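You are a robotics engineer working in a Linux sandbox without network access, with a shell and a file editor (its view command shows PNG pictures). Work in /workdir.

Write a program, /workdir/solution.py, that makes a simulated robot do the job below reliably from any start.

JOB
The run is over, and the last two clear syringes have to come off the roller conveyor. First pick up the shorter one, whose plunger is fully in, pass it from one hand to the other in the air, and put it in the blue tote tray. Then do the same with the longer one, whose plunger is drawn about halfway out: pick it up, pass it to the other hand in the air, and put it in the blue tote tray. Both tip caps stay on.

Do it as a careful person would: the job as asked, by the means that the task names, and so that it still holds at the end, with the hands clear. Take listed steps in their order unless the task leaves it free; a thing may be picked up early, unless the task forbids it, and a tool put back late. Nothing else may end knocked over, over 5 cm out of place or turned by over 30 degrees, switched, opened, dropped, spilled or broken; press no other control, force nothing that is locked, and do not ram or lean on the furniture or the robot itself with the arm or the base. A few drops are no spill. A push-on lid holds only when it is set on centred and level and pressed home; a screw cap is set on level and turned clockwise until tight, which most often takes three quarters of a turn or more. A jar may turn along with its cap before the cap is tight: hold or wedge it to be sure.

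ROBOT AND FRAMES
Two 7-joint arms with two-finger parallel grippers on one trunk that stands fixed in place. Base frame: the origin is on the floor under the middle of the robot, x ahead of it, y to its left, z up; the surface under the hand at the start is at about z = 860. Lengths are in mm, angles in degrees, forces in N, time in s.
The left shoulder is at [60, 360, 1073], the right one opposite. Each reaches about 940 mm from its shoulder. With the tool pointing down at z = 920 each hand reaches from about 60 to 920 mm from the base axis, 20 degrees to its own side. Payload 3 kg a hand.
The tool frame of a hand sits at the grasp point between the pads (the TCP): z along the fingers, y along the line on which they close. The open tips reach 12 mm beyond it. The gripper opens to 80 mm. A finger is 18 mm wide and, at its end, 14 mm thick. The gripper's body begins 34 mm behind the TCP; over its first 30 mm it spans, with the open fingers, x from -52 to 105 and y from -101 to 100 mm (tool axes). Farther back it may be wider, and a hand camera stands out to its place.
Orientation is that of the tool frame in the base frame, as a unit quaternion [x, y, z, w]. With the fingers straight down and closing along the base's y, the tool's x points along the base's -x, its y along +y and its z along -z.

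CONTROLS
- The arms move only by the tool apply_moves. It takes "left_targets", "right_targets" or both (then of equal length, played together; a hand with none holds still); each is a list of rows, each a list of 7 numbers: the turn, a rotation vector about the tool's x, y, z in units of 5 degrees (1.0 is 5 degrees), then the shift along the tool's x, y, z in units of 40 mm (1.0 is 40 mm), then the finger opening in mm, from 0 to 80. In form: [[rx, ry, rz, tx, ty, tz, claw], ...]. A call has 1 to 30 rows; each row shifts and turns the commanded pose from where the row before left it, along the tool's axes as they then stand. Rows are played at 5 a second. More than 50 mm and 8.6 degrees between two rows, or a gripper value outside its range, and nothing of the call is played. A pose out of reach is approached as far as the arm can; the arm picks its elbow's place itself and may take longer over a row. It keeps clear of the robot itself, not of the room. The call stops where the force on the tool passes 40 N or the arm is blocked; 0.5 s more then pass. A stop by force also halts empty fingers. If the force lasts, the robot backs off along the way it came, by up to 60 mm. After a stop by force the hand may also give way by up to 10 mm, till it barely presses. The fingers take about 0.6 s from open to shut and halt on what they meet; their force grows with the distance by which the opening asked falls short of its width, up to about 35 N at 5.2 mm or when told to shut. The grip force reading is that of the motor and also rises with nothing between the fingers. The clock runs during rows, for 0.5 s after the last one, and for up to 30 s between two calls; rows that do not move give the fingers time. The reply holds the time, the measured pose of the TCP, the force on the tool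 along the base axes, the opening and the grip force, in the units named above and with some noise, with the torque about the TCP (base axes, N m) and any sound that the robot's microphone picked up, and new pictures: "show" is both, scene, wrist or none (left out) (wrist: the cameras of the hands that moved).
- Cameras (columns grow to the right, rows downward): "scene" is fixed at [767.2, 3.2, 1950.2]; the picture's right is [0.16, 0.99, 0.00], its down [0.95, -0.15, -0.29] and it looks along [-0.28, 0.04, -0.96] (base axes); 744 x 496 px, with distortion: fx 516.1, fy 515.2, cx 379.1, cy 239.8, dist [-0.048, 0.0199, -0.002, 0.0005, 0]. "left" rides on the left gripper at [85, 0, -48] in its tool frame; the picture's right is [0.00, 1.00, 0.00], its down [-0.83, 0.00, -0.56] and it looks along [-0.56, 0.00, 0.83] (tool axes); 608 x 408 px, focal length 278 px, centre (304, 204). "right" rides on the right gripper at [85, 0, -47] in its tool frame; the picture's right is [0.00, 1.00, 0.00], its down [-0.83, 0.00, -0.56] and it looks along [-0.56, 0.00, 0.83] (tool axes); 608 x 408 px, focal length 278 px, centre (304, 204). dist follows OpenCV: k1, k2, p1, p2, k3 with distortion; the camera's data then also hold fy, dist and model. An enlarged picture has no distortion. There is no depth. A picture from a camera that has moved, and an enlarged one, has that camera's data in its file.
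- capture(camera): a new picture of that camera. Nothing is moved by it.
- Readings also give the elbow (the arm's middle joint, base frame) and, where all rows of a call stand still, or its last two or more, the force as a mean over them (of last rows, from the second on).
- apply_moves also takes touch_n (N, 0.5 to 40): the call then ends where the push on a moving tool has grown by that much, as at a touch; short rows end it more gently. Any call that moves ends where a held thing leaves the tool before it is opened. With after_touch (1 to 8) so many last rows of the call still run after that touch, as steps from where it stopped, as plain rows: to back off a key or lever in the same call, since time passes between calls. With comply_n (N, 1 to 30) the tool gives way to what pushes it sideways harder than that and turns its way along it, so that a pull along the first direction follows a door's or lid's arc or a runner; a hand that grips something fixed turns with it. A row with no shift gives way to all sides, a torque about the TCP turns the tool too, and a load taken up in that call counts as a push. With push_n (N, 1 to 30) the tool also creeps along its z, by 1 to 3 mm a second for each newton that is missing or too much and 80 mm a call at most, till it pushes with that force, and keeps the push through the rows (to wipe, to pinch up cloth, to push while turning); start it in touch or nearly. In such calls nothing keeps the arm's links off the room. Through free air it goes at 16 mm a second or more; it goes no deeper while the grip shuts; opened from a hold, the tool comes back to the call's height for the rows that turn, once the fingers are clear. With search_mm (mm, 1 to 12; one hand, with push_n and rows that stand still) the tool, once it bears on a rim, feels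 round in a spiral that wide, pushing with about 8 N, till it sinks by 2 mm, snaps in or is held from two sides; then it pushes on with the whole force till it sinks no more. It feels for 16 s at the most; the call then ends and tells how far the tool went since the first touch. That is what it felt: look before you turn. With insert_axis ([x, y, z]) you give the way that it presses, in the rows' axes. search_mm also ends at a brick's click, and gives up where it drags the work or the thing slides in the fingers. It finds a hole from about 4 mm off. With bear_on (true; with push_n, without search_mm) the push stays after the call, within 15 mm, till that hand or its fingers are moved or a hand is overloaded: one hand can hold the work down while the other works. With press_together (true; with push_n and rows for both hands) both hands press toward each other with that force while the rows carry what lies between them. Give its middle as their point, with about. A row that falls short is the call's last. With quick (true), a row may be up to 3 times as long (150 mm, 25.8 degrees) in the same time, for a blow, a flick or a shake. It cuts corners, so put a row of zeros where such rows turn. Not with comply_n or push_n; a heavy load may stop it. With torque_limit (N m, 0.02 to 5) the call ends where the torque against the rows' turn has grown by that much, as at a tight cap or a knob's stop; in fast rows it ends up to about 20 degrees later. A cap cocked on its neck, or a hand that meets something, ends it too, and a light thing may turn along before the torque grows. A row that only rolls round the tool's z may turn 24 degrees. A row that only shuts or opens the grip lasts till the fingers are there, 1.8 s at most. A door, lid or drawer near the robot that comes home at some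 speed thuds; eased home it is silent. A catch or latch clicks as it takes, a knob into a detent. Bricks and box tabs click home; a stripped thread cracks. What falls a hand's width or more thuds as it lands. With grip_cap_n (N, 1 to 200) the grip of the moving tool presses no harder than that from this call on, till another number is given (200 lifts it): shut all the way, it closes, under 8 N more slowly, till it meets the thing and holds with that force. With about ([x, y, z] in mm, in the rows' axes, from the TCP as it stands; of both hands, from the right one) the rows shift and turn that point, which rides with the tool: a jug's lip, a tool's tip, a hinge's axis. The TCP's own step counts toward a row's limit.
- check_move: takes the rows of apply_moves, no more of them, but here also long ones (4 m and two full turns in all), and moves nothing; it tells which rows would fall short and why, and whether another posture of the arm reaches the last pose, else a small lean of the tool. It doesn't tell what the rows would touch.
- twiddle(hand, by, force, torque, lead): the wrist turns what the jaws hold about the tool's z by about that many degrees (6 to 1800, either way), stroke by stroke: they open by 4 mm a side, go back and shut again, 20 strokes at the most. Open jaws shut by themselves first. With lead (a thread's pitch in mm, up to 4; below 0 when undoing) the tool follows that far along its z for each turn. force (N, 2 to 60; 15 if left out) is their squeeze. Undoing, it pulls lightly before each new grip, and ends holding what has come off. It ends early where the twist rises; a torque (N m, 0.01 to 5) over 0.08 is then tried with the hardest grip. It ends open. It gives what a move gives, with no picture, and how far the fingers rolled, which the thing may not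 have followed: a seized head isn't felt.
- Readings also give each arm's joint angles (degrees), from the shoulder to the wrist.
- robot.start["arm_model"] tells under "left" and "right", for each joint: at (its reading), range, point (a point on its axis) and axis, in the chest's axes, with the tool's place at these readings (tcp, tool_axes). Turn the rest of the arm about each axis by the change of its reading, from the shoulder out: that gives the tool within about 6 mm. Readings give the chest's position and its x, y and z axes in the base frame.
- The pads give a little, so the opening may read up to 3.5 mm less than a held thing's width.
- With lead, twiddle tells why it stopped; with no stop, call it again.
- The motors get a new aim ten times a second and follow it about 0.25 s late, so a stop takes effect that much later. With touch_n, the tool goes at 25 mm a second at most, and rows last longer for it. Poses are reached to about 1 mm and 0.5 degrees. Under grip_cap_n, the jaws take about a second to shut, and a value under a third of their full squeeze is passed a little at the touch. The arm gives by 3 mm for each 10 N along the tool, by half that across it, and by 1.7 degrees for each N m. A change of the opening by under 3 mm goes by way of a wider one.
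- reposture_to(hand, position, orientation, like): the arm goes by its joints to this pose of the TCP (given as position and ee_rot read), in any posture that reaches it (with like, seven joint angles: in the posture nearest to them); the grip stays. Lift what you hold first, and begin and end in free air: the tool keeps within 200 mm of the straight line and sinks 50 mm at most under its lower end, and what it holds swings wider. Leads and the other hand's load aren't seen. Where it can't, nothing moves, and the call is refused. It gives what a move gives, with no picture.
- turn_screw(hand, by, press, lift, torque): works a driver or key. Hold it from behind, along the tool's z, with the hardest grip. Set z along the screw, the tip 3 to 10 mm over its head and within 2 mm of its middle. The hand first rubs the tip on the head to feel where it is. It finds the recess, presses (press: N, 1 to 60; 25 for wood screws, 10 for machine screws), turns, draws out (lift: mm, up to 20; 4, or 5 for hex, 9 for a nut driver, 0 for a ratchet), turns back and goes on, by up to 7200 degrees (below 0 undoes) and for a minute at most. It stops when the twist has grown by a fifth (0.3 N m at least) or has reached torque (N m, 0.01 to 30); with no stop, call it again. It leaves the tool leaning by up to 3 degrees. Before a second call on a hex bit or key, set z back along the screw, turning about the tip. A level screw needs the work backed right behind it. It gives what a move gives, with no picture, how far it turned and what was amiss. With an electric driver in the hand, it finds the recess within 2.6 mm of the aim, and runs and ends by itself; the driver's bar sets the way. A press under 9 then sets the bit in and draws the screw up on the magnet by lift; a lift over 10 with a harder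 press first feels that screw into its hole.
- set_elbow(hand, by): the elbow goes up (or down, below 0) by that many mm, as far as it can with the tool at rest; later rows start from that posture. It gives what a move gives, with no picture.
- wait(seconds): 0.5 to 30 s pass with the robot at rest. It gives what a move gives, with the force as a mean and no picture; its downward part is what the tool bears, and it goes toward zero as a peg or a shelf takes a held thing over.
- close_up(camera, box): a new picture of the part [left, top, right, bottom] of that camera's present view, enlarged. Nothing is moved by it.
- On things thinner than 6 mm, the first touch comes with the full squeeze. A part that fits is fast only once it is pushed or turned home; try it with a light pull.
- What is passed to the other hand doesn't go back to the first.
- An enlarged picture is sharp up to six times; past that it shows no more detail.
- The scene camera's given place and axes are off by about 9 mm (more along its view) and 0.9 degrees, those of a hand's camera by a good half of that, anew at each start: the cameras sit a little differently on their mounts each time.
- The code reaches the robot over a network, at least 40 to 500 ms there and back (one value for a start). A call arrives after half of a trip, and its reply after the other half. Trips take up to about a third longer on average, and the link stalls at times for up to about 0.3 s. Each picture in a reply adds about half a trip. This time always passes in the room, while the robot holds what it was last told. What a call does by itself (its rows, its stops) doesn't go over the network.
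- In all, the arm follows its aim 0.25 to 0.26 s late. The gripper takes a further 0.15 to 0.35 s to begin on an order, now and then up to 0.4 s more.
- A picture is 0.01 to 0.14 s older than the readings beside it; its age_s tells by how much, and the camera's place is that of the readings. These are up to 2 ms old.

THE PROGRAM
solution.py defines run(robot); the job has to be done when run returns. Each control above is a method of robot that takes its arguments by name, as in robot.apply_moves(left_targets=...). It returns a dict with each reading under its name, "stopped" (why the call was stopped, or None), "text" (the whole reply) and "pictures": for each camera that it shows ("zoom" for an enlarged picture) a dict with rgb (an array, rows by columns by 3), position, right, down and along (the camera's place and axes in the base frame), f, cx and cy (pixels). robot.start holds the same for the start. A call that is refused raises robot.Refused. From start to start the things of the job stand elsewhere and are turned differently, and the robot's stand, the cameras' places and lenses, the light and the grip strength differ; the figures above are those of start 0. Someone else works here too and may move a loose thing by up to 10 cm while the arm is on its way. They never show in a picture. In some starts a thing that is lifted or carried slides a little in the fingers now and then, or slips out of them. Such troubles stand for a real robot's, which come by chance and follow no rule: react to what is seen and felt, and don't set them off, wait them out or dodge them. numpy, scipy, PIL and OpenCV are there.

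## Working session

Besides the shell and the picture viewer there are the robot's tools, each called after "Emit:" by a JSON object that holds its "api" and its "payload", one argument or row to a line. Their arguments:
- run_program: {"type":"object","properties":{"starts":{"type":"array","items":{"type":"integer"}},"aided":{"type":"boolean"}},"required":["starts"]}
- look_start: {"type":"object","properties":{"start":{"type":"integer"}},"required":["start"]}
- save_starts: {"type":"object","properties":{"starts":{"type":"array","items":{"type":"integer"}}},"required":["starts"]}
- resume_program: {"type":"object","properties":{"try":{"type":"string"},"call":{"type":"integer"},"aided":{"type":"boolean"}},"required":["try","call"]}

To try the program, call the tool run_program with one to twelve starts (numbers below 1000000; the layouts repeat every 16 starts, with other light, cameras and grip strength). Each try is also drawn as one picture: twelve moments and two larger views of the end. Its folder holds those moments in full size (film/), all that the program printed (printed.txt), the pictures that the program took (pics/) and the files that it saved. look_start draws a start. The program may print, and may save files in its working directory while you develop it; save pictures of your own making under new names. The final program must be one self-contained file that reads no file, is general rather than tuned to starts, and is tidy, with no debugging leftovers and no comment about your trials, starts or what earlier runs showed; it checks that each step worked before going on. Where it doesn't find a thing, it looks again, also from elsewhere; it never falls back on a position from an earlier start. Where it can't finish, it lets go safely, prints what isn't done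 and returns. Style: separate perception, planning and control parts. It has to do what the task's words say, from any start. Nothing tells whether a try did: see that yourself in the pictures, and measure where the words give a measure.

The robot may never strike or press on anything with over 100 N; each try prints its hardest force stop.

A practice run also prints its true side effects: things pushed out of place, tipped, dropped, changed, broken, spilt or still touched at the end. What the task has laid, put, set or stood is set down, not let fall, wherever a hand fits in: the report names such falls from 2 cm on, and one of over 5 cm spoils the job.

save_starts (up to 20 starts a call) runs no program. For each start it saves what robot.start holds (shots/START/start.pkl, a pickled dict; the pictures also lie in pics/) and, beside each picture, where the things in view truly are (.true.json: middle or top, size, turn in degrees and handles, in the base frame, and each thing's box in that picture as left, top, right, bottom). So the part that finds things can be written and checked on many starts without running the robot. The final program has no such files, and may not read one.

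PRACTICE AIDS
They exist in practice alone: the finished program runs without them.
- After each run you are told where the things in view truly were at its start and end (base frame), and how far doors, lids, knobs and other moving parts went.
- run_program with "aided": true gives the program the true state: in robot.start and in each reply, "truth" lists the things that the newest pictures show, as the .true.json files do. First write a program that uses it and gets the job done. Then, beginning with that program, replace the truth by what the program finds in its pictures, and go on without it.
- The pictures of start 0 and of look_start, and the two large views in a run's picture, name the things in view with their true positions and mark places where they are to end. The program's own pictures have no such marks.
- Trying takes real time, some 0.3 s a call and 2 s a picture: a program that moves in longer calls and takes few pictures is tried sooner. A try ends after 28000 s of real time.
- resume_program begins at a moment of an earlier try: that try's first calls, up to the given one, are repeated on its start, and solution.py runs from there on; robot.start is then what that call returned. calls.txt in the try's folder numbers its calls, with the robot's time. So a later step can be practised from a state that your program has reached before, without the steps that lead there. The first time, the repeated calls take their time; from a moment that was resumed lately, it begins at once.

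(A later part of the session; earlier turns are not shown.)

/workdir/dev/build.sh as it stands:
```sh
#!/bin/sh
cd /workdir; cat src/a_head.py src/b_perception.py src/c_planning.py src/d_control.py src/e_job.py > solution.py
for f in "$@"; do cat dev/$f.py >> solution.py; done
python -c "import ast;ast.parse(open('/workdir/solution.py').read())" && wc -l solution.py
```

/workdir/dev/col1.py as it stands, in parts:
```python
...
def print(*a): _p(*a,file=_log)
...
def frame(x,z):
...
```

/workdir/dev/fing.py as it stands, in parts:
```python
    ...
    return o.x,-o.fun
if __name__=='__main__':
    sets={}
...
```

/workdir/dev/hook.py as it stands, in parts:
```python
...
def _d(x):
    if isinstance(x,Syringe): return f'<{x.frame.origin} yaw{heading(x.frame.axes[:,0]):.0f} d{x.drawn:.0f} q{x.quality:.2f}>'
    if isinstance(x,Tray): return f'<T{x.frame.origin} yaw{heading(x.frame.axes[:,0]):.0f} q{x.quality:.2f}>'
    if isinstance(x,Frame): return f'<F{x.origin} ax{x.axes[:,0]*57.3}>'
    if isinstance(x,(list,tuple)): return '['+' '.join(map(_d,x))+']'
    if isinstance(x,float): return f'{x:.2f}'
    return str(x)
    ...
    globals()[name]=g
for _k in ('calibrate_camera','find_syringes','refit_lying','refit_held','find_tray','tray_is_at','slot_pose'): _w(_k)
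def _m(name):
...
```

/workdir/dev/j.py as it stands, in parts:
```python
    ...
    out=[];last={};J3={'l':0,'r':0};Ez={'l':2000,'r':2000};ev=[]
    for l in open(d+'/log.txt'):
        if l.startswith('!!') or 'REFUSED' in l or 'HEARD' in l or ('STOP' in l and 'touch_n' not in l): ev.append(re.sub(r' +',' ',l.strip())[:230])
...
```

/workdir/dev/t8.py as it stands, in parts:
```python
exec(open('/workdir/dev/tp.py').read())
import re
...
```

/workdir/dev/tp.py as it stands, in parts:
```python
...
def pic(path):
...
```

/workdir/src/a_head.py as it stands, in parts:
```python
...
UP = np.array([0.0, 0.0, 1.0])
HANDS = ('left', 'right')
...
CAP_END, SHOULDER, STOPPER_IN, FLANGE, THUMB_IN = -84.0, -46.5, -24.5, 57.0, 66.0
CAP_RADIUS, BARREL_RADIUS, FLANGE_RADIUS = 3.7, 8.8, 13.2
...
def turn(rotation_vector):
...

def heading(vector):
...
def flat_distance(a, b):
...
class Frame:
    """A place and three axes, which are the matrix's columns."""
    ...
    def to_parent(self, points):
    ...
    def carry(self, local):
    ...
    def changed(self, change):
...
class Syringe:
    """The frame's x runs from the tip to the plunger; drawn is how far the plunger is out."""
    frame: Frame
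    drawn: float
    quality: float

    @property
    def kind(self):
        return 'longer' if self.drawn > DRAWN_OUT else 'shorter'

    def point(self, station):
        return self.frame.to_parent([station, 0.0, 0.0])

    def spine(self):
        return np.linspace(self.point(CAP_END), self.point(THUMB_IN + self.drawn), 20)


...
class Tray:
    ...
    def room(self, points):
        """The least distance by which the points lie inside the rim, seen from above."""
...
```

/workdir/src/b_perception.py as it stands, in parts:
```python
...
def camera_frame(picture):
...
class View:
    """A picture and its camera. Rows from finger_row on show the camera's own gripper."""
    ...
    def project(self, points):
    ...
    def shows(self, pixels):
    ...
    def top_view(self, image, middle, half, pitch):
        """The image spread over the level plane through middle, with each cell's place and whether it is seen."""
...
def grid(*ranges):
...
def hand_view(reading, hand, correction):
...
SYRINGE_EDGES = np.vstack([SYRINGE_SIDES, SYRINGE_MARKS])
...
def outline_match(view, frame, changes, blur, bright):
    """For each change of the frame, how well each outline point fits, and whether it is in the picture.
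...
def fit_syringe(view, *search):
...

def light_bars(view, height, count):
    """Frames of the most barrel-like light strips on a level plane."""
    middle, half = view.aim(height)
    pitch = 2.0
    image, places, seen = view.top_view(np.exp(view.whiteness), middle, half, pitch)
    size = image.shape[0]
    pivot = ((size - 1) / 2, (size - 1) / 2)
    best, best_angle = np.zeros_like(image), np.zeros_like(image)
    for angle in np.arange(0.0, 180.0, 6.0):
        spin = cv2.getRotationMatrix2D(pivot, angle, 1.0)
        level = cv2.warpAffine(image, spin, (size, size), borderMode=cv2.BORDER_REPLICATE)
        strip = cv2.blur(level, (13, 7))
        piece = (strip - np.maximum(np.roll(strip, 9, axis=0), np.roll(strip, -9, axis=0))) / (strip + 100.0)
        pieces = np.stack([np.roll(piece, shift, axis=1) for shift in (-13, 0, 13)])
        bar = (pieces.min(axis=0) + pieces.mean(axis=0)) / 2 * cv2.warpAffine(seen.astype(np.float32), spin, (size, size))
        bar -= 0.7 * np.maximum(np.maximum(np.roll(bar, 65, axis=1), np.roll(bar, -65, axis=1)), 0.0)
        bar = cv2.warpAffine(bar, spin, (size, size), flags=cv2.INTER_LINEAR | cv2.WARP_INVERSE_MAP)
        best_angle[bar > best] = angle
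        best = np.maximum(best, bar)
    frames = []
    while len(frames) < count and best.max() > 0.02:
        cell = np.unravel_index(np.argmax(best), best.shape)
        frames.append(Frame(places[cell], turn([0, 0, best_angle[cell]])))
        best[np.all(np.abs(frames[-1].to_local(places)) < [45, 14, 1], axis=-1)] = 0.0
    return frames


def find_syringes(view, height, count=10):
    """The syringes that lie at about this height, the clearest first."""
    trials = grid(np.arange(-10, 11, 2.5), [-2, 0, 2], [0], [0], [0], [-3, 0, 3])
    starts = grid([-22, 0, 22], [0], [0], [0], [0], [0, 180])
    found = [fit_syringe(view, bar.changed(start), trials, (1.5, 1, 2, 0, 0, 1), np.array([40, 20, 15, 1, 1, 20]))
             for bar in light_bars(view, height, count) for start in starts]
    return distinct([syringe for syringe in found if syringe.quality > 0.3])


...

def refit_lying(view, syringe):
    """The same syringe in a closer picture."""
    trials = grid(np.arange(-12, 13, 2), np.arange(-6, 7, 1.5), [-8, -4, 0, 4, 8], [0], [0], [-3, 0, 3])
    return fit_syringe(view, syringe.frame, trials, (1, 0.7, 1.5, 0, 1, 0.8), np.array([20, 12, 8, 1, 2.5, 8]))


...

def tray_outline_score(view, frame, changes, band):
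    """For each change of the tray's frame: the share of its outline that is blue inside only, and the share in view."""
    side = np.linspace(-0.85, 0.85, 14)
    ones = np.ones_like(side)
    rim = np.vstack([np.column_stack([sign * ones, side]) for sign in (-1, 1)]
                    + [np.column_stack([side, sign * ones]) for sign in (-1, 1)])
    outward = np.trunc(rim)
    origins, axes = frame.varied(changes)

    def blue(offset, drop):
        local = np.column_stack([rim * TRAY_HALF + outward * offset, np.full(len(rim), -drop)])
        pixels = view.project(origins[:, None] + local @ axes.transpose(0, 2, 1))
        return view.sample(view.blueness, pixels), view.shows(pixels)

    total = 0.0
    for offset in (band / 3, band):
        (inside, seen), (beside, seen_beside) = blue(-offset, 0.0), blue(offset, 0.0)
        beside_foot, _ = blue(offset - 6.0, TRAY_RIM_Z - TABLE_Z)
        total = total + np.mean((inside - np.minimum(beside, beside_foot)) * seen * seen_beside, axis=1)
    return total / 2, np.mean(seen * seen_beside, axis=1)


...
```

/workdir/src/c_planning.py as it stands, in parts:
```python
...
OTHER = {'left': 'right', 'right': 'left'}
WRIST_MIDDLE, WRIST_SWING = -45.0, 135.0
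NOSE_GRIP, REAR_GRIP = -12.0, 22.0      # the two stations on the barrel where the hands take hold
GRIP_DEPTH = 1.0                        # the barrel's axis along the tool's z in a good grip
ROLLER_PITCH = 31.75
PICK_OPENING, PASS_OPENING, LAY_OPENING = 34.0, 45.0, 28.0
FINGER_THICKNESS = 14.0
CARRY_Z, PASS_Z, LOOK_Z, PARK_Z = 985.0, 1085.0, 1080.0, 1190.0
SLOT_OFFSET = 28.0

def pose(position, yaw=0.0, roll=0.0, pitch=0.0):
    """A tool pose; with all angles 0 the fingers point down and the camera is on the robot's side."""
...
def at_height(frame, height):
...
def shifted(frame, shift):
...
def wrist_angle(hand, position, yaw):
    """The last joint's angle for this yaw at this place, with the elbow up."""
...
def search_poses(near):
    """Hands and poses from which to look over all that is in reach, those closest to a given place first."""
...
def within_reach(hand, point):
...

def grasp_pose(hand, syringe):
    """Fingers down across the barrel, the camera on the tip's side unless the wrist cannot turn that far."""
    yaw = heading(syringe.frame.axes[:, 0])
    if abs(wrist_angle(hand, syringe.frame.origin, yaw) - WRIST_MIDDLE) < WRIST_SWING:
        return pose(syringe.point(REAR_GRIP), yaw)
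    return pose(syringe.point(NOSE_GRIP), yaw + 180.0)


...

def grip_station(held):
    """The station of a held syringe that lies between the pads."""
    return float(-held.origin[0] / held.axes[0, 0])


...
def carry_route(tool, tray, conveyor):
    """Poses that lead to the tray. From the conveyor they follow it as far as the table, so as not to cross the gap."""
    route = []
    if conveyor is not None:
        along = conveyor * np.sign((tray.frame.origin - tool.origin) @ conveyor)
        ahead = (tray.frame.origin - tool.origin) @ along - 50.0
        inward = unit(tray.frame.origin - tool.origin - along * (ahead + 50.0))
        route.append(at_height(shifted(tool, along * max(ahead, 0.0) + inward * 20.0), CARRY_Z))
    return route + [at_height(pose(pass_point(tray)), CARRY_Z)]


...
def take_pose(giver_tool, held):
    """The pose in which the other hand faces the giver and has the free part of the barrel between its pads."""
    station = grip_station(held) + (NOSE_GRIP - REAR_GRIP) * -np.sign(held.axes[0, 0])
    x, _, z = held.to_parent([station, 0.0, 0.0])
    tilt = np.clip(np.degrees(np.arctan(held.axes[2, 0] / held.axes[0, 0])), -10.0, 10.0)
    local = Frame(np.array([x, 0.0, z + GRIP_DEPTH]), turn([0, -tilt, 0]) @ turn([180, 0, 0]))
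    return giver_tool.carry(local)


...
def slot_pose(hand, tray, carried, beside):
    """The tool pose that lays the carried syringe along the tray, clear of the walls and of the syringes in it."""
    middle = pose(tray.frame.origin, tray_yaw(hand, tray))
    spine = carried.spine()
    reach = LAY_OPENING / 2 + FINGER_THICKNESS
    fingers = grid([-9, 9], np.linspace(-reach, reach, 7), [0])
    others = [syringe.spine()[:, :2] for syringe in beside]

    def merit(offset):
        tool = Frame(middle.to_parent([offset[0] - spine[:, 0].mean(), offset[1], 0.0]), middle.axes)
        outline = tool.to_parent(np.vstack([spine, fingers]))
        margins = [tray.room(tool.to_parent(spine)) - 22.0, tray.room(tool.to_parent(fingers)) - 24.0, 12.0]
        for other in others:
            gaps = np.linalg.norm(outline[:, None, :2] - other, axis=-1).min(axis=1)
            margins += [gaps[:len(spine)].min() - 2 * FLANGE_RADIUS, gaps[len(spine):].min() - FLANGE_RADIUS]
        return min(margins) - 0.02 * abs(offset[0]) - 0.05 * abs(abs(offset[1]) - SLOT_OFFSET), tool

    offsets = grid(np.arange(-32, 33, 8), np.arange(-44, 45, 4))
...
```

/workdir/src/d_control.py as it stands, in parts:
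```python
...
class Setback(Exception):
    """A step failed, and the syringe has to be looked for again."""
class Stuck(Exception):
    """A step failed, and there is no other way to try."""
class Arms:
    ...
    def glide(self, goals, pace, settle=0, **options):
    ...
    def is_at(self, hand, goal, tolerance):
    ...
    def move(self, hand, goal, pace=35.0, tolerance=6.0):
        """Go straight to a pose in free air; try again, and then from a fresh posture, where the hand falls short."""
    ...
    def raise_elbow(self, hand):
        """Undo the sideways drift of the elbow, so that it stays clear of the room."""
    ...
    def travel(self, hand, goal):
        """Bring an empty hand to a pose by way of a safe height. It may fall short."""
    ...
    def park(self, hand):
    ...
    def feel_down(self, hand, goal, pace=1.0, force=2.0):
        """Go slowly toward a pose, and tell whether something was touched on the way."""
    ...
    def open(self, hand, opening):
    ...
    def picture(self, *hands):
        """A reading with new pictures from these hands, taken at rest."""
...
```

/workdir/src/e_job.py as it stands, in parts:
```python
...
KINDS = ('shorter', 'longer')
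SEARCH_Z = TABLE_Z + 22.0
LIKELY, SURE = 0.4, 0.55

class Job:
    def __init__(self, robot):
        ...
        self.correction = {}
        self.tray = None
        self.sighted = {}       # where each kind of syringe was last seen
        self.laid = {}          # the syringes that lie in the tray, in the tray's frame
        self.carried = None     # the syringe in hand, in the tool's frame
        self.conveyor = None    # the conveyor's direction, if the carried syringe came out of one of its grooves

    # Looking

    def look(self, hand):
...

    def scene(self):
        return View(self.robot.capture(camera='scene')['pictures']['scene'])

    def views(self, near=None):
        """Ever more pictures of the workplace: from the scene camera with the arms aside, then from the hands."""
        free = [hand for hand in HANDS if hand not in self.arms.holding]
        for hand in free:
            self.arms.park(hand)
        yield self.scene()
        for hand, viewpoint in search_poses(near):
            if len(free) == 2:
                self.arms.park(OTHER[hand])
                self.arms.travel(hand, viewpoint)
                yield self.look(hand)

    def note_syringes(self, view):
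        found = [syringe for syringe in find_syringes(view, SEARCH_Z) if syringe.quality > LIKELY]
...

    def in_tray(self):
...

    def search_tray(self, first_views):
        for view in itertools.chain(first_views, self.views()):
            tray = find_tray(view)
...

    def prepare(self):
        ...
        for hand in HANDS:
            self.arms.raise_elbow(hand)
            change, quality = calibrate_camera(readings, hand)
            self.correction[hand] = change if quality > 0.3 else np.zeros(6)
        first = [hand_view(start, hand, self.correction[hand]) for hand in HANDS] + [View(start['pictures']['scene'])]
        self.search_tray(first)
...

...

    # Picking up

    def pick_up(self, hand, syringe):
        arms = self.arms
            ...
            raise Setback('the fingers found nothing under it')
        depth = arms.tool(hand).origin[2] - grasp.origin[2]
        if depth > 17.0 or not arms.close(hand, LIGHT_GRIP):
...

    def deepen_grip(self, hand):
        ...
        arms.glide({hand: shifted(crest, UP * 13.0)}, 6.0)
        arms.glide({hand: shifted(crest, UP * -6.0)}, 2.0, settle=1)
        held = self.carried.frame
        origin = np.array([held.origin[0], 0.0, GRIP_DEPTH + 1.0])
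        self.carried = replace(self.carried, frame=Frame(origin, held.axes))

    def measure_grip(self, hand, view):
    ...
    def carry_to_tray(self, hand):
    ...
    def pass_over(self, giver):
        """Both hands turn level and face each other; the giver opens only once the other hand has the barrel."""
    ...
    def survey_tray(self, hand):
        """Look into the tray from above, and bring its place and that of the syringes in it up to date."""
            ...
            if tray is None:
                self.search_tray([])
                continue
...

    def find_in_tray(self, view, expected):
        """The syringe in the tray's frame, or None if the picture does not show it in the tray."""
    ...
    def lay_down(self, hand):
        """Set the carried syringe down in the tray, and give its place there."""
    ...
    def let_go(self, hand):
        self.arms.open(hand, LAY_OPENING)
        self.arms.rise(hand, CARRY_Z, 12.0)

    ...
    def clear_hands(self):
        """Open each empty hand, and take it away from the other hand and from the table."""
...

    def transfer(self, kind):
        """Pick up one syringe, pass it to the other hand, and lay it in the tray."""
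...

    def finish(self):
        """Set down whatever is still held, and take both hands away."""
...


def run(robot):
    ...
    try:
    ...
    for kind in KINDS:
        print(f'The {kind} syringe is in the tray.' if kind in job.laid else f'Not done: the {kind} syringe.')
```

Emit:
{"api": "run_program", "payload": {
  "starts": [0,1,9,14],
  "aided": true
}}

```text
start 0: the program ran to its end; ended at 263 s after 74 calls; force stops 0; side effects: none; picture: runs/016_start0/film.png
truly, at the start (base frame, mm): syringe middle [735.0, -281.0, 890.0], turned 45.0 degrees; blue tote tray middle [479.0, 257.0, 883.0], turned 58.0 degrees; syringe middle [623.0, -394.0, 890.0], turned -135.0 degrees; batch card middle [658.0, 162.0, 860.0], turned 139.0 degrees; tip cap middle [688.0, -234.0, 891.0], turned 45.0 degrees; conveyor emergency stop middle [786.0, 232.0, 951.0], slid to 0.0 (shut 0.0, open 8.0); speed dial middle [844.0, 193.0, 933.0], turned to 50.0 degrees (shut 0.0, open 100.0); syringe plunger middle [750.0, -296.0, 890.0], slid to -0.0 (shut 0.0, open 66.0); tip cap middle [577.0, -347.0, 890.0], turned -135.0 degrees
truly, at the end (base frame, mm): syringe middle [721.0, -65.0, 880.0], turned 62.0 degrees; blue tote tray middle [479.0, 257.0, 883.0], turned 58.0 degrees; syringe middle [623.0, -394.0, 890.0], turned -135.0 degrees; tip cap middle [577.0, -347.0, 890.0], turned -135.0 degrees; roller chain middle [606.0, -399.0, 879.0], slid to -0.0 (shut -4.0, open 36.0); syringe plunger middle [663.0, -433.0, 890.0], slid to 35.0 (shut 0.0, open 66.0)
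truly, parts that move: conveyor emergency stop slides from 0 (shut) to 8 (open) mm: 0 at the start, 0 to 0 on the way, 0 at the end; speed dial turns from 0 (shut) to 100 (open) degrees: 50 at the start, 50 to 50 on the way, 50 at the end; syringe plunger slides from 0 (shut) to 66 (open) mm: -0 at the start, -0 to 35 on the way, 35 at the end; roller chain slides from -4 (shut) to 36 (open) mm: -0 at the start, -0 to -0 on the way, -0 at the end; conveyor start button slides from 0 (shut) to 4 (open) mm: -0 at the start, -0 to -0 on the way, -0 at the end; conveyor stop button slides from 0 (shut) to 4 (open) mm: -0 at the start, -0 to -0 on the way, -0 at the end; jog button slides from 0 (shut) to 4 (open) mm: -0 at the start, -0 to -0 on the way, -0 at the end; counter zero button slides from 0 (shut) to 4 (open) mm: -0 at the start, -0 to -0 on the way, -0 at the end
The shorter syringe: it slipped out of the right hand; trying again.
Stopped: it was not found within reach.
Not done: the shorter syringe.
Not done: the longer syringe.

start 1: the program ran to its end; ended at 219 s after 61 calls; force stops 0; side effects: none; picture: runs/016_start1/film.png
truly, at the start (base frame, mm): syringe middle [664.0, -351.0, 890.0], turned 45.0 degrees; blue tote tray middle [363.0, 136.0, 883.0], turned -60.0 degrees; syringe middle [553.0, -465.0, 890.0], turned -135.0 degrees; conveyor emergency stop middle [716.0, 161.0, 951.0], slid to 0.0 (shut 0.0, open 8.0); kitchen scale tare button middle [662.0, 414.0, 879.0], slid to -0.0 (shut 0.0, open 2.0); kitchen scale middle [640.0, 315.0, 869.0], turned 135.0 degrees; speed dial middle [773.0, 122.0, 933.0], turned to 50.0 degrees (shut 0.0, open 100.0); batch card middle [575.0, 104.0, 860.0], turned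 139.0 degrees; tip cap middle [617.0, -305.0, 891.0], turned 45.0 degrees; line main switch middle [781.0, 226.0, 932.0], turned to 90.0 degrees (shut 0.0, open 90.0); counter zero button middle [822.0, 194.0, 929.0], slid to -0.0 (shut 0.0, open 4.0); jog button middle [851.0, 164.0, 929.0], slid to -0.0 (shut 0.0, open 4.0); conveyor stop button middle [881.0, 134.0, 929.0], slid to -0.0 (shut 0.0, open 4.0); conveyor start button middle [911.0, 105.0, 929.0], slid to -0.0 (shut 0.0, open 4.0)
truly, at the end (base frame, mm): syringe middle [545.0, -38.0, 871.0], turned 65.0 degrees; blue tote tray middle [363.0, 136.0, 883.0], turned -60.0 degrees; syringe middle [553.0, -465.0, 890.0], turned -135.0 degrees; tip cap middle [506.0, -418.0, 890.0], turned -135.0 degrees; roller chain middle [535.0, -470.0, 879.0], slid to -0.0 (shut -4.0, open 36.0); syringe plunger middle [592.0, -504.0, 890.0], slid to 35.0 (shut 0.0, open 66.0); kitchen scale tare button middle [662.0, 414.0, 879.0], slid to -0.0 (shut 0.0, open 2.0); kitchen scale middle [640.0, 315.0, 869.0], turned 135.0 degrees
truly, parts that move: conveyor emergency stop slides from 0 (shut) to 8 (open) mm: 0 at the start, 0 to 0 on the way, 0 at the end; kitchen scale tare button slides from 0 (shut) to 2 (open) mm: -0 at the start, -0 to -0 on the way, -0 at the end; speed dial turns from 0 (shut) to 100 (open) degrees: 50 at the start, 50 to 50 on the way, 50 at the end; line main switch turns from 0 (shut) to 90 (open) degrees: 90 at the start, 90 to 90 on the way, 90 at the end; counter zero button slides from 0 (shut) to 4 (open) mm: -0 at the start, -0 to -0 on the way, -0 at the end; jog button slides from 0 (shut) to 4 (open) mm: -0 at the start, -0 to -0 on the way, -0 at the end; conveyor stop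 button slides from 0 (shut) to 4 (open) mm: -0 at the start, -0 to -0 on the way, -0 at the end; conveyor start button slides from 0 (shut) to 4 (open) mm: -0 at the start, -0 to -0 on the way, -0 at the end
The shorter syringe: it slipped out of the right hand; trying again.
Stopped: it was not found within reach.
Not done: the shorter syringe.
Not done: the longer syringe.

start 9: the program ran to its end; ended at 330 s after 97 calls; force stops 0; side effects: none; picture: runs/016_start9/film.png
truly, at the start (base frame, mm): syringe middle [770.0, -316.0, 890.0], turned 45.0 degrees; blue tote tray middle [554.0, 79.0, 883.0], turned 149.0 degrees; syringe middle [659.0, -429.0, 890.0], turned -135.0 degrees; tip cap middle [723.0, -269.0, 891.0], turned 45.0 degrees; tip cap middle [612.0, -383.0, 890.0], turned -135.0 degrees; syringe plunger middle [785.0, -331.0, 890.0], slid to -0.0 (shut 0.0, open 66.0); batch card middle [644.0, 176.0, 860.0], turned 139.0 degrees; roller chain middle [641.0, -434.0, 879.0], slid to -0.0 (shut -4.0, open 36.0); kitchen scale middle [746.0, 350.0, 869.0], turned 135.0 degrees; syringe plunger middle [698.0, -469.0, 890.0], slid to 35.0 (shut 0.0, open 66.0); kitchen scale tare button middle [768.0, 450.0, 879.0], slid to -0.0 (shut 0.0, open 2.0); conveyor emergency stop middle [822.0, 197.0, 951.0], slid to 0.0 (shut 0.0, open 8.0)
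truly, at the end (base frame, mm): syringe middle [574.0, 76.0, 875.0], turned -29.0 degrees; blue tote tray middle [554.0, 79.0, 883.0], turned 149.0 degrees; syringe middle [786.0, -170.0, 890.0], turned 179.0 degrees; roller chain middle [641.0, -434.0, 879.0], slid to -0.0 (shut -4.0, open 36.0)
truly, parts that move: syringe plunger slides from 0 (shut) to 66 (open) mm: -0 at the start, -0 to 35 on the way, 0 at the end; roller chain slides from -4 (shut) to 36 (open) mm: -0 at the start, -0 to -0 on the way, -0 at the end; kitchen scale tare button slides from 0 (shut) to 2 (open) mm: -0 at the start, -0 to -0 on the way, -0 at the end; conveyor emergency stop slides from 0 (shut) to 8 (open) mm: 0 at the start, 0 to 0 on the way, 0 at the end; speed dial turns from 0 (shut) to 100 (open) degrees: 50 at the start, 50 to 50 on the way, 50 at the end; conveyor start button slides from 0 (shut) to 4 (open) mm: -0 at the start, -0 to -0 on the way, -0 at the end; line main switch turns from 0 (shut) to 90 (open) degrees: 90 at the start, 90 to 90 on the way, 90 at the end; counter zero button slides from 0 (shut) to 4 (open) mm: -0 at the start, -0 to -0 on the way, -0 at the end
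The longer syringe: it slipped out of the right hand; trying again.
Stopped: it was not found within reach.
The shorter syringe is in the tray.
Not done: the longer syringe.

start 14: the program ran to its end; ended at 230 s after 62 calls; force stops 0; side effects: none; picture: runs/016_start14/film.png
truly, at the start (base frame, mm): syringe middle [664.0, -351.0, 890.0], turned 45.0 degrees; blue tote tray middle [348.0, 177.0, 882.0], turned 88.0 degrees; syringe middle [553.0, -465.0, 890.0], turned -135.0 degrees; conveyor emergency stop middle [716.0, 161.0, 951.0], slid to 0.0 (shut 0.0, open 8.0); batch card middle [696.0, -17.0, 860.0], turned 139.0 degrees; speed dial middle [773.0, 122.0, 933.0], turned to 50.0 degrees (shut 0.0, open 100.0); line main switch middle [781.0, 226.0, 932.0], turned to 90.0 degrees (shut 0.0, open 90.0); tip cap middle [617.0, -305.0, 891.0], turned 45.0 degrees; counter zero button middle [822.0, 194.0, 929.0], slid to -0.0 (shut 0.0, open 4.0); jog button middle [851.0, 164.0, 929.0], slid to -0.0 (shut 0.0, open 4.0); kitchen scale tare button middle [662.0, 414.0, 879.0], slid to -0.0 (shut 0.0, open 2.0); kitchen scale middle [640.0, 315.0, 869.0], turned 135.0 degrees; conveyor stop button middle [881.0, 134.0, 929.0], slid to -0.0 (shut 0.0, open 4.0); conveyor start button middle [911.0, 105.0, 929.0], slid to -0.0 (shut 0.0, open 4.0)
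truly, at the end (base frame, mm): syringe middle [590.0, -97.0, 871.0], turned 63.0 degrees; blue tote tray middle [348.0, 177.0, 882.0], turned 88.0 degrees; syringe middle [553.0, -465.0, 890.0], turned -135.0 degrees; tip cap middle [506.0, -418.0, 890.0], turned -135.0 degrees; roller chain middle [535.0, -470.0, 879.0], slid to -0.0 (shut -4.0, open 36.0); syringe plunger middle [592.0, -504.0, 890.0], slid to 35.0 (shut 0.0, open 66.0); kitchen scale tare button middle [662.0, 414.0, 879.0], slid to -0.0 (shut 0.0, open 2.0); kitchen scale middle [640.0, 315.0, 869.0], turned 135.0 degrees
truly, parts that move: conveyor emergency stop slides from 0 (shut) to 8 (open) mm: 0 at the start, 0 to 0 on the way, 0 at the end; speed dial turns from 0 (shut) to 100 (open) degrees: 50 at the start, 50 to 50 on the way, 50 at the end; line main switch turns from 0 (shut) to 90 (open) degrees: 90 at the start, 90 to 90 on the way, 90 at the end; counter zero button slides from 0 (shut) to 4 (open) mm: -0 at the start, -0 to -0 on the way, -0 at the end; jog button slides from 0 (shut) to 4 (open) mm: -0 at the start, -0 to -0 on the way, -0 at the end; kitchen scale tare button slides from 0 (shut) to 2 (open) mm: -0 at the start, -0 to -0 on the way, -0 at the end; conveyor stop button slides from 0 (shut) to 4 (open) mm: -0 at the start, -0 to -0 on the way, -0 at the end; conveyor start button slides from 0 (shut) to 4 (open) mm: -0 at the start, -0 to -0 on the way, -0 at the end
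The shorter syringe: it slipped out of the right hand; trying again.
Stopped: it was not found within reach.
Not done: the shorter syringe.
Not done: the longer syringe.
```

View /tmp/m.png

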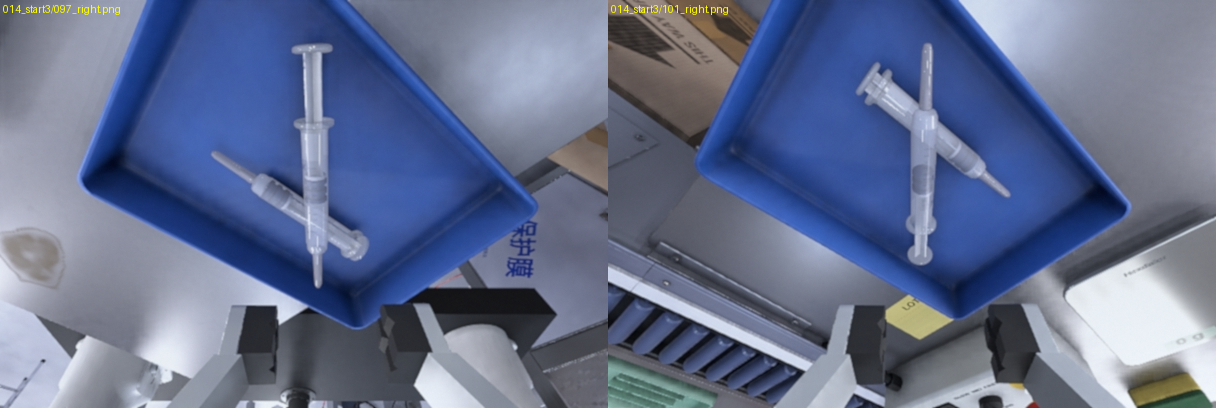

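```bash
cd /workdir; cat > dev/t9.py <<'E'
exec(open('/workdir/dev/tp.py').read())
CASES={'016_start0':([721,-65,880],62),'016_start1':([545,-38,871],65),'016_start9':([786,-170,890],179),'016_start14':([590,-97,871],63)}
import re
def views(run):
    d='/workdir/runs/'+run
    log=open(d+'/log.txt').read()
    cal=[np.array([float(x) for x in m.split()]) for m in re.findall(r'calibrate_camera \[\[([^]]*)\]',log)]
    n0=int(re.search(r'DROP.*\n(\d+)',log)[1])
    out=[]
    for f in sorted(glob.glob(d+'/pics/*.png')):
        p=pic(f); cam=f.split('_')[-1][:-4]
        out.append((f,p,cam))
    return out,dict(zip(('left','right'),cal)),n0
if __name__=='__main__':
    tiles=[]
    for run,(c,yaw) in CASES.items():
        vs,cal,n0=views(run); row=[]
        sc=[i for i,v in enumerate(vs) if v[2]=='scene'][-1]
        for f,p,cam in vs[sc:]:
            v=View(p,camera_frame(p).changed(cal[cam]) if cam!='scene' else None)
            px=v.project(np.array(c,float)); dist=np.linalg.norm(v.frame.origin-c)
            if v.shows(px) and 40<px[0]<v.size[0]-40 and 30<px[1]<v.size[1]-(110 if cam!='scene' else 30):
                h=int(130*v.focal[0]/dist)
                im=cv2.getRectSubPix(p['rgb'],(2*h,2*h),tuple(map(float,px))); im=cv2.resize(im,(250,250),interpolation=cv2.INTER_CUBIC)
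                cv2.putText(im,f.split('/')[-1][:-4]+' %d'%dist,(2,12),0,.45,(255,0,0),1); row.append(im)
        row=(row+[np.zeros((250,250,3),np.uint8)]*4)[:4]; tiles.append(np.hstack(row))
    Image.fromarray(np.vstack(tiles)).save('/tmp/m.png')
E
python dev/t9.py
```

```text
(no output)
```

View /tmp/m.png

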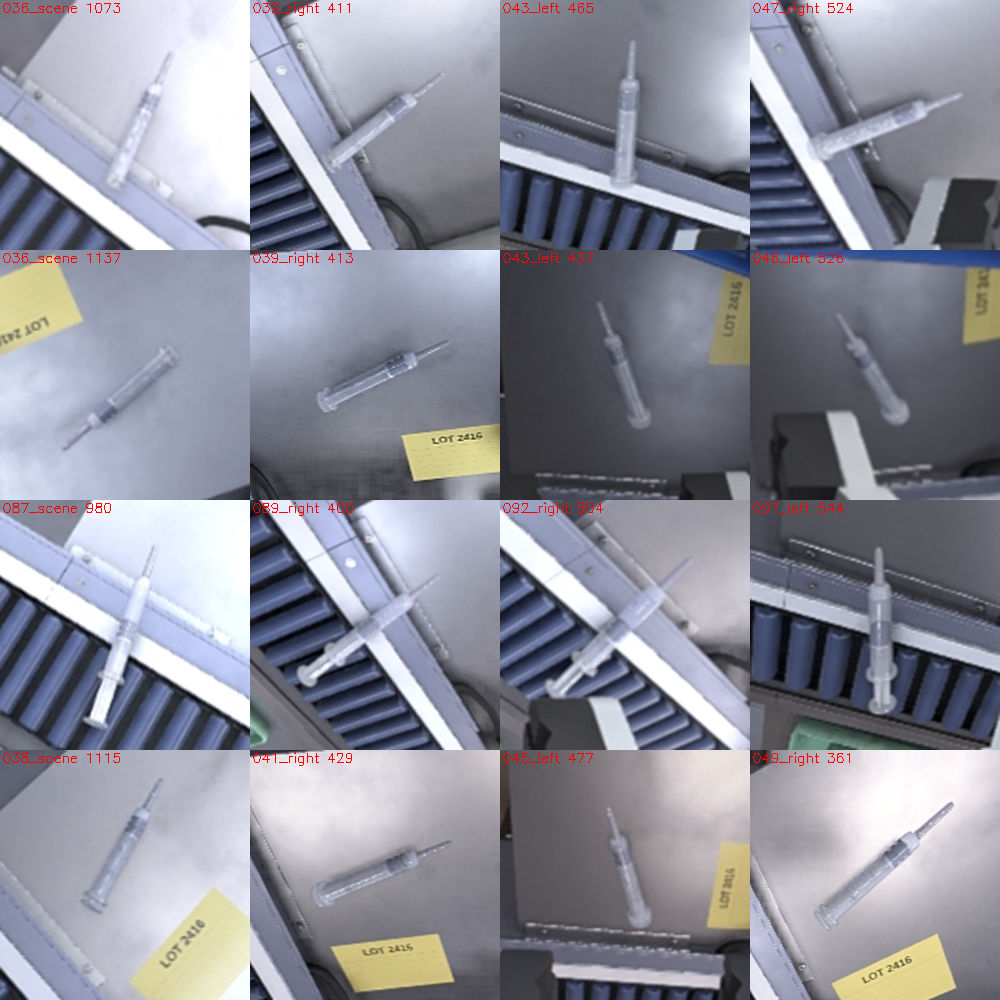

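```bash
cd /workdir; cp -r src src_v015; python - <<'E'
def sub(s,a,b):
    assert s.count(a)==1,(s.count(a),a); return s.replace(a,b)
def between(s,a,b,new):
    i=s.index(a); j=s.index(b,i); return s[:i]+new+s[j:]

p='src/a_head.py'; s=open(p).read()
s=sub(s,'''    """The frame's x runs from the tip to the plunger; drawn is how far the plunger is out."""
    frame: Frame
    drawn: float
    quality: float
''','''    """The frame's x runs from the tip to the plunger; drawn is how far the plunger is out.

    A stray syringe has left its place on the rollers, so it may lie aslant and on any background.
    """
    frame: Frame
    drawn: float
    quality: float
    stray: bool = False
''')
open(p,'w').write(s)

p='src/b_perception.py'; s=open(p).read()
s=sub(s,'''def light_bars(view, height, count):
    """Frames of the most barrel-like light strips on a level plane."""''','''def light_bars(view, brightness, height, count):
    """Frames of the most barrel-like light strips that an image of this view shows on a level plane."""''')
s=sub(s,"view.top_view(np.exp(view.whiteness), middle, half, pitch)","view.top_view(brightness, middle, half, pitch)")
s=sub(s,"for bar in light_bars(view, height, count) for","for bar in light_bars(view, np.exp(view.whiteness), height, count) for")
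s=sub(s,'''def refit_lying(view, syringe):
    """The same syringe in a closer picture."""
''','''def find_changes(before, after, height):
    """Places where a syringe may have come to lie between two pictures from the same camera."""
    change = after.whiteness - before.whiteness
    bars = light_bars(after, 300.0 * np.abs(change - np.median(change)), height, 5)
    return [Syringe(bar, 0.0, 0.0, stray=True) for bar in bars]


def refit_stray(view, syringe):
    """The best fit near a stray syringe, with any slant and either end first."""
    level = Frame(syringe.frame.origin, turn([0, 0, heading(syringe.frame.axes[:, 0])]))
    starts = [level.changed([shift, 0, 0, 0, 0, flip]).changed([0, 0, 0, 0, slant, 0])
              for shift, flip, slant in grid([-24, 0, 24], [0, 180], [-12, 0, 12])]
    trials = grid(np.arange(-10, 11, 4), np.arange(-14, 15, 2), [-10, 0, 10], [0], [0], [-4, 0, 4])
    fits = [fit_syringe(view, start, trials, (1.5, 1, 2, 0, 2, 1), np.array([30, 20, 15, 1, 12, 12]), bright)
            for start in starts for bright in (True, False)]
    return replace(max(fits, key=lambda fit: fit.quality), stray=True)


def refit_lying(view, syringe):
    """The same syringe in a closer picture."""
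    if syringe.stray:
        return refit_stray(view, syringe)
''')
s=sub(s,'''def tray_outline_score''','''def cap_is_on(view, syringe):
    (match,), _ = outline_match(view, syringe.frame, np.zeros(6), 0.8, False)
    return match[SYRINGE_EDGES[:, 0] < SHOULDER - 15.0].mean() > 0.25


def tray_outline_score''')
open(p,'w').write(s)

p='src/c_planning.py'; s=open(p).read()
s=sub(s,'''GRIP_DEPTH = 1.0                        # the barrel's axis along the tool's z in a good grip
''','''GRIP_DEPTH = -1.5                       # the barrel's axis along the tool's z in a deep grip
''')
s=between(s,'def grasp_pose','def grip_station','''def grasp_pose(hand, syringe, station):
    """Fingers down across the barrel, the camera on the tip's side unless the wrist cannot turn that far."""
    yaw = heading(syringe.frame.axes[:, 0])
    reachable = abs(wrist_angle(hand, syringe.frame.origin, yaw) - WRIST_MIDDLE) < WRIST_SWING
    return pose(syringe.point(station), yaw if reachable else yaw + 180.0)


def hover_pose(hand, syringe):
    """A pose above the syringe from which the hand's camera sees all of it."""
    middle = grasp_pose(hand, syringe, 5.0)
    return shifted(middle, middle.axes[:, 0] * 18.0 + UP * 135.0)


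def finger_outline(opening):
    """Points that cover both fingers, in the tool frame."""
    return grid([-9, 9], np.outer([-1, 1], opening / 2 + np.linspace(0, FINGER_THICKNESS, 3)).ravel(), [0])


def flat_gap(points, syringes):
    """How far the points are from the nearest syringe's axis, seen from above."""
    return min((np.linalg.norm(points[:, None, :2] - syringe.spine()[:, :2], axis=-1).min() for syringe in syringes),
               default=np.inf)


def free_stations(hand, syringe, tray, beside):
    """The stations at which the open fingers keep off the tray's walls and the other syringes, the best first."""
    def is_free(station):
        fingers = grasp_pose(hand, syringe, station).to_parent(finger_outline(PICK_OPENING))
        off_walls = tray.room(fingers) > WALL_LEAN or max(map(tray.room, fingers)) < 0.0
        return off_walls and flat_gap(fingers, beside) > BARREL_RADIUS

    stations = [REAR_GRIP, NOSE_GRIP, REAR_GRIP + 18.0, NOSE_GRIP - 16.0]
    camera_at_plunger = grasp_pose(hand, syringe, 0.0).axes[:, 0] @ syringe.frame.axes[:, 0] > 0
    return list(filter(is_free, [NOSE_GRIP, REAR_GRIP, *stations[2:]] if camera_at_plunger else stations))


''')
s=sub(s,"FINGER_THICKNESS = 14.0\n","FINGER_THICKNESS = 14.0\nWALL_LEAN = 10.0                        # how far the tray's floor ends inside its rim\n")
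s=between(s,"        along = conveyor * np.sign","    return route +",'''        way = tray.frame.origin - tool.origin
        along, inward = (axis * np.sign(way @ axis) for axis in (conveyor, np.cross(UP, conveyor)))
        route.append(at_height(shifted(tool, along * max(way @ along - 50.0, 0.0) + inward * 20.0), CARRY_Z))
''')
s=sub(s,'''    station = grip_station(held) + (NOSE_GRIP - REAR_GRIP) * -np.sign(held.axes[0, 0])
''','''    station = grip_station(held)
    station += (REAR_GRIP - NOSE_GRIP) * (1.0 if station < (NOSE_GRIP + REAR_GRIP) / 2 else -1.0)
''')
s=between(s,"    reach = LAY_OPENING / 2","        return min(margins)",'''
    def merit(offset):
        tool = Frame(middle.to_parent([offset[0] - spine[:, 0].mean(), offset[1], 0.0]), middle.axes)
        axis, fingers = tool.to_parent(spine), tool.to_parent(finger_outline(LAY_OPENING))
        margins = [12.0, tray.room(axis) - WALL_LEAN - FLANGE_RADIUS, tray.room(fingers) - 24.0,
                   flat_gap(axis, beside) - 2 * FLANGE_RADIUS, flat_gap(fingers, beside) - FLANGE_RADIUS]
''')
open(p,'w').write(s)

p='src/e_job.py'; s=open(p).read()
s=sub(s,'''        self.tray = None
''','''        self.tray = None
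        self.first_scene = None
''')
s=between(s,"    def scene(self):","    def note_syringes",'''    def scene(self):
        """A picture from the scene camera, with the empty hands out of its way."""
        for hand in HANDS:
            if hand not in self.arms.holding:
                self.arms.park(hand)
        return View(self.robot.capture(camera='scene')['pictures']['scene'])

    def sweep(self, near=None):
        """Pictures from the hands, which together cover all that is in reach."""
        for hand, viewpoint in [] if self.arms.holding else search_poses(near):
            self.arms.park(OTHER[hand])
            self.arms.travel(hand, viewpoint)
            yield self.look(hand)

''')
s=sub(s,"def search_tray(self, first_views):\n        for view in itertools.chain(first_views, self.views()):","def search_tray(self, views):\n        for view in itertools.chain(views, self.sweep()):")
s=sub(s,"self.search_tray([])","self.search_tray([self.scene()])")
s=between(s,"        first = [hand_view(start","    # Picking up",'''        self.first_scene = self.scene()
        left, right = (hand_view(start, hand, self.correction[hand]) for hand in HANDS)
        self.search_tray([left, right, self.first_scene])
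        for view in (self.first_scene, View(start['pictures']['scene']), right):
            if len(self.sighted) < len(KINDS):
                self.note_syringes(view)

    def hints(self, kind, near):
        """Places worth a closer look, from ever more pictures. near is where the syringe was lost, if it was."""
        if kind in self.sighted:
            yield self.sighted.pop(kind)
        scene = self.scene()
        changes = find_changes(self.first_scene, scene, SEARCH_Z)
        if near is not None:
            changes.sort(key=lambda change: flat_distance(change.frame.origin, near))
        yield from [syringe for syringe in self.note_syringes(scene) if syringe.kind == kind]
        yield from [change for change in changes if flat_gap(change.frame.origin[None], self.in_tray()) > 8.0]
        for view in self.sweep(near):
            yield from [syringe for syringe in self.note_syringes(view) if syringe.kind == kind]

    def recognise(self, view, kind, hint):
        """The syringe of this kind in a picture taken above the hint, or None."""
        found = [] if hint.stray else [syringe for syringe in self.note_syringes(view) if syringe.kind == kind]
        best = refit_lying(view, found[0]) if found else None
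        if best is None or best.quality < CLEAR:
            best = refit_stray(view, best or hint)
        return best if best.kind == kind and best.quality > SURE else None

    def locate(self, kind, hands, near):
        """Find the syringe and hover over it with the first of these hands that reaches it."""
        for hint in self.hints(kind, near):
            for _ in range(3):
                hand = next((hand for hand in hands if within_reach(hand, hint.frame.origin)), None)
                if hand is None:
                    break
                self.arms.park(OTHER[hand])
                self.arms.opening[hand] = PICK_OPENING
                self.arms.travel(hand, hover_pose(hand, hint))
                hint = self.recognise(self.look(hand), kind, hint)
                if hint is None:
                    break
                if self.arms.is_at(hand, hover_pose(hand, hint), 40.0):
                    return hand, hint
        raise Stuck('it was not found within reach')

''')
s=sub(s,"LIKELY, SURE = 0.4, 0.55","LIKELY, SURE, CLEAR = 0.4, 0.55, 0.65")
s=between(s,"    def pick_up","        depth = arms.tool",'''    def pick_up(self, hand, syringe, station):
        arms = self.arms
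        above = shifted(grasp_pose(hand, syringe, station), UP * 36.0)
        arms.move(hand, shifted(above, UP * 35.0), 20.0)
        if arms.feel_down(hand, above, 5.0, 4.0):
            raise Setback('something was in the way of the hand')
        closer = refit_lying(self.look(hand), syringe)
        if closer.quality < SURE or flat_distance(closer.point(station), syringe.point(station)) > 12.0:
            raise Setback('it was no longer where it had been seen')
        grasp = grasp_pose(hand, closer, station)
        arms.move(hand, shifted(grasp, UP * 28.0), 8.0, tolerance=1.8)
        arms.feel_down(hand, shifted(grasp, UP * (GRIP_DEPTH - 1.0)))
''')
s=sub(s,"arms.glide({hand: shifted(crest, UP * -6.0)}, 2.0, settle=1)","arms.feel_down(hand, shifted(crest, UP * -6.0), 2.0, 8.0)")
s=sub(s,"origin = np.array([held.origin[0], 0.0, GRIP_DEPTH + 1.0])","origin = np.array([held.origin[0], 0.0, 2.0])")
s=sub(s,'''        self.arms.raise_elbow(hand)
        self.measure_grip(hand, self.look(hand))
''','''        self.conveyor = None
        self.arms.raise_elbow(hand)
        self.measure_grip(hand, self.look(hand))
''')
s=sub(s,"arms.open(hand, LAY_OPENING)\n            if hand in level","arms.open(hand, PASS_OPENING if hand in level else PICK_OPENING)\n            if hand in level")
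s=between(s,"    def transfer","    def finish",'''    def confirm(self, hand, expected):
        """Check from above that the syringe lies in the tray, together with those that were laid there before."""
        view = self.survey_tray(hand)
        for syringe in [*self.in_tray(), expected]:
            lying = self.find_in_tray(view, syringe)
            if lying:
                self.laid[syringe.kind] = lying
                self.capped[syringe.kind] = cap_is_on(view, replace(lying, frame=self.tray.frame.carry(lying.frame)))
        if expected.kind not in self.laid:
            raise Setback('it was not seen in the tray')

    def transfer(self, kind):
        """Pick up one syringe, pass it to the other hand, and lay it in the tray."""
        arms, near, passed = self.arms, None, False
        hands = ('right', 'left')
        hand = hands[0]
        for attempt in range(8):
            try:
                self.clear_hands()
                if not arms.holding:
                    hand, syringe = self.locate(kind, hands, near)
                    stations = free_stations(hand, syringe, self.tray, self.in_tray())
                    if passed and self.tray.room(syringe.spine()) > 0.0 and (not stations or attempt > 3):
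                        return self.confirm(hand, syringe)
                    if not stations:
                        raise Stuck('there is no room for the fingers beside it')
                    self.pick_up(hand, syringe, stations[attempt // 2 % len(stations)])
                if self.conveyor is not None or not passed:
                    self.carry_to_tray(hand)
                if not passed:
                    self.pass_over(hand)
                    passed, hand = True, OTHER[hand]
                    hands = (hand,)
                    self.clear_hands()
                return self.confirm(hand, self.lay_down(hand))
            except Setback as setback:
                print(f'The {kind} syringe: {setback}; trying again.')
                near = arms.tool(hand).origin
                self.sighted.pop(kind, None)
        raise Stuck('too many tries failed')

''')
s=sub(s,'''        self.carried = None ''','''        self.capped = {}        # whether their tip caps were seen
        self.carried = None ''')
s=sub(s,'''        print(f'The {kind} syringe is in the tray.' if kind in job.laid else f'Not done: the {kind} syringe.')''','''        if kind not in job.laid:
            print(f'Not done: the {kind} syringe has not been passed over and put in the tray.')
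        else:
            cap = 'with its cap on' if job.capped[kind] else 'but its cap was not seen'
            print(f'The {kind} syringe is in the tray, {cap}.')''')
open(p,'w').write(s)
E
sed -i "s/'refit_lying','refit_held'/'refit_lying','refit_stray','find_changes','free_stations','cap_is_on','refit_held'/; s/ d{x.drawn:.0f} q/ p{np.degrees(np.arcsin(x.frame.axes[2,0])):.0f} d{x.drawn:.0f} q/" dev/hook.py; dev/build.sh hook drop
```

```text
1272 solution.py
```

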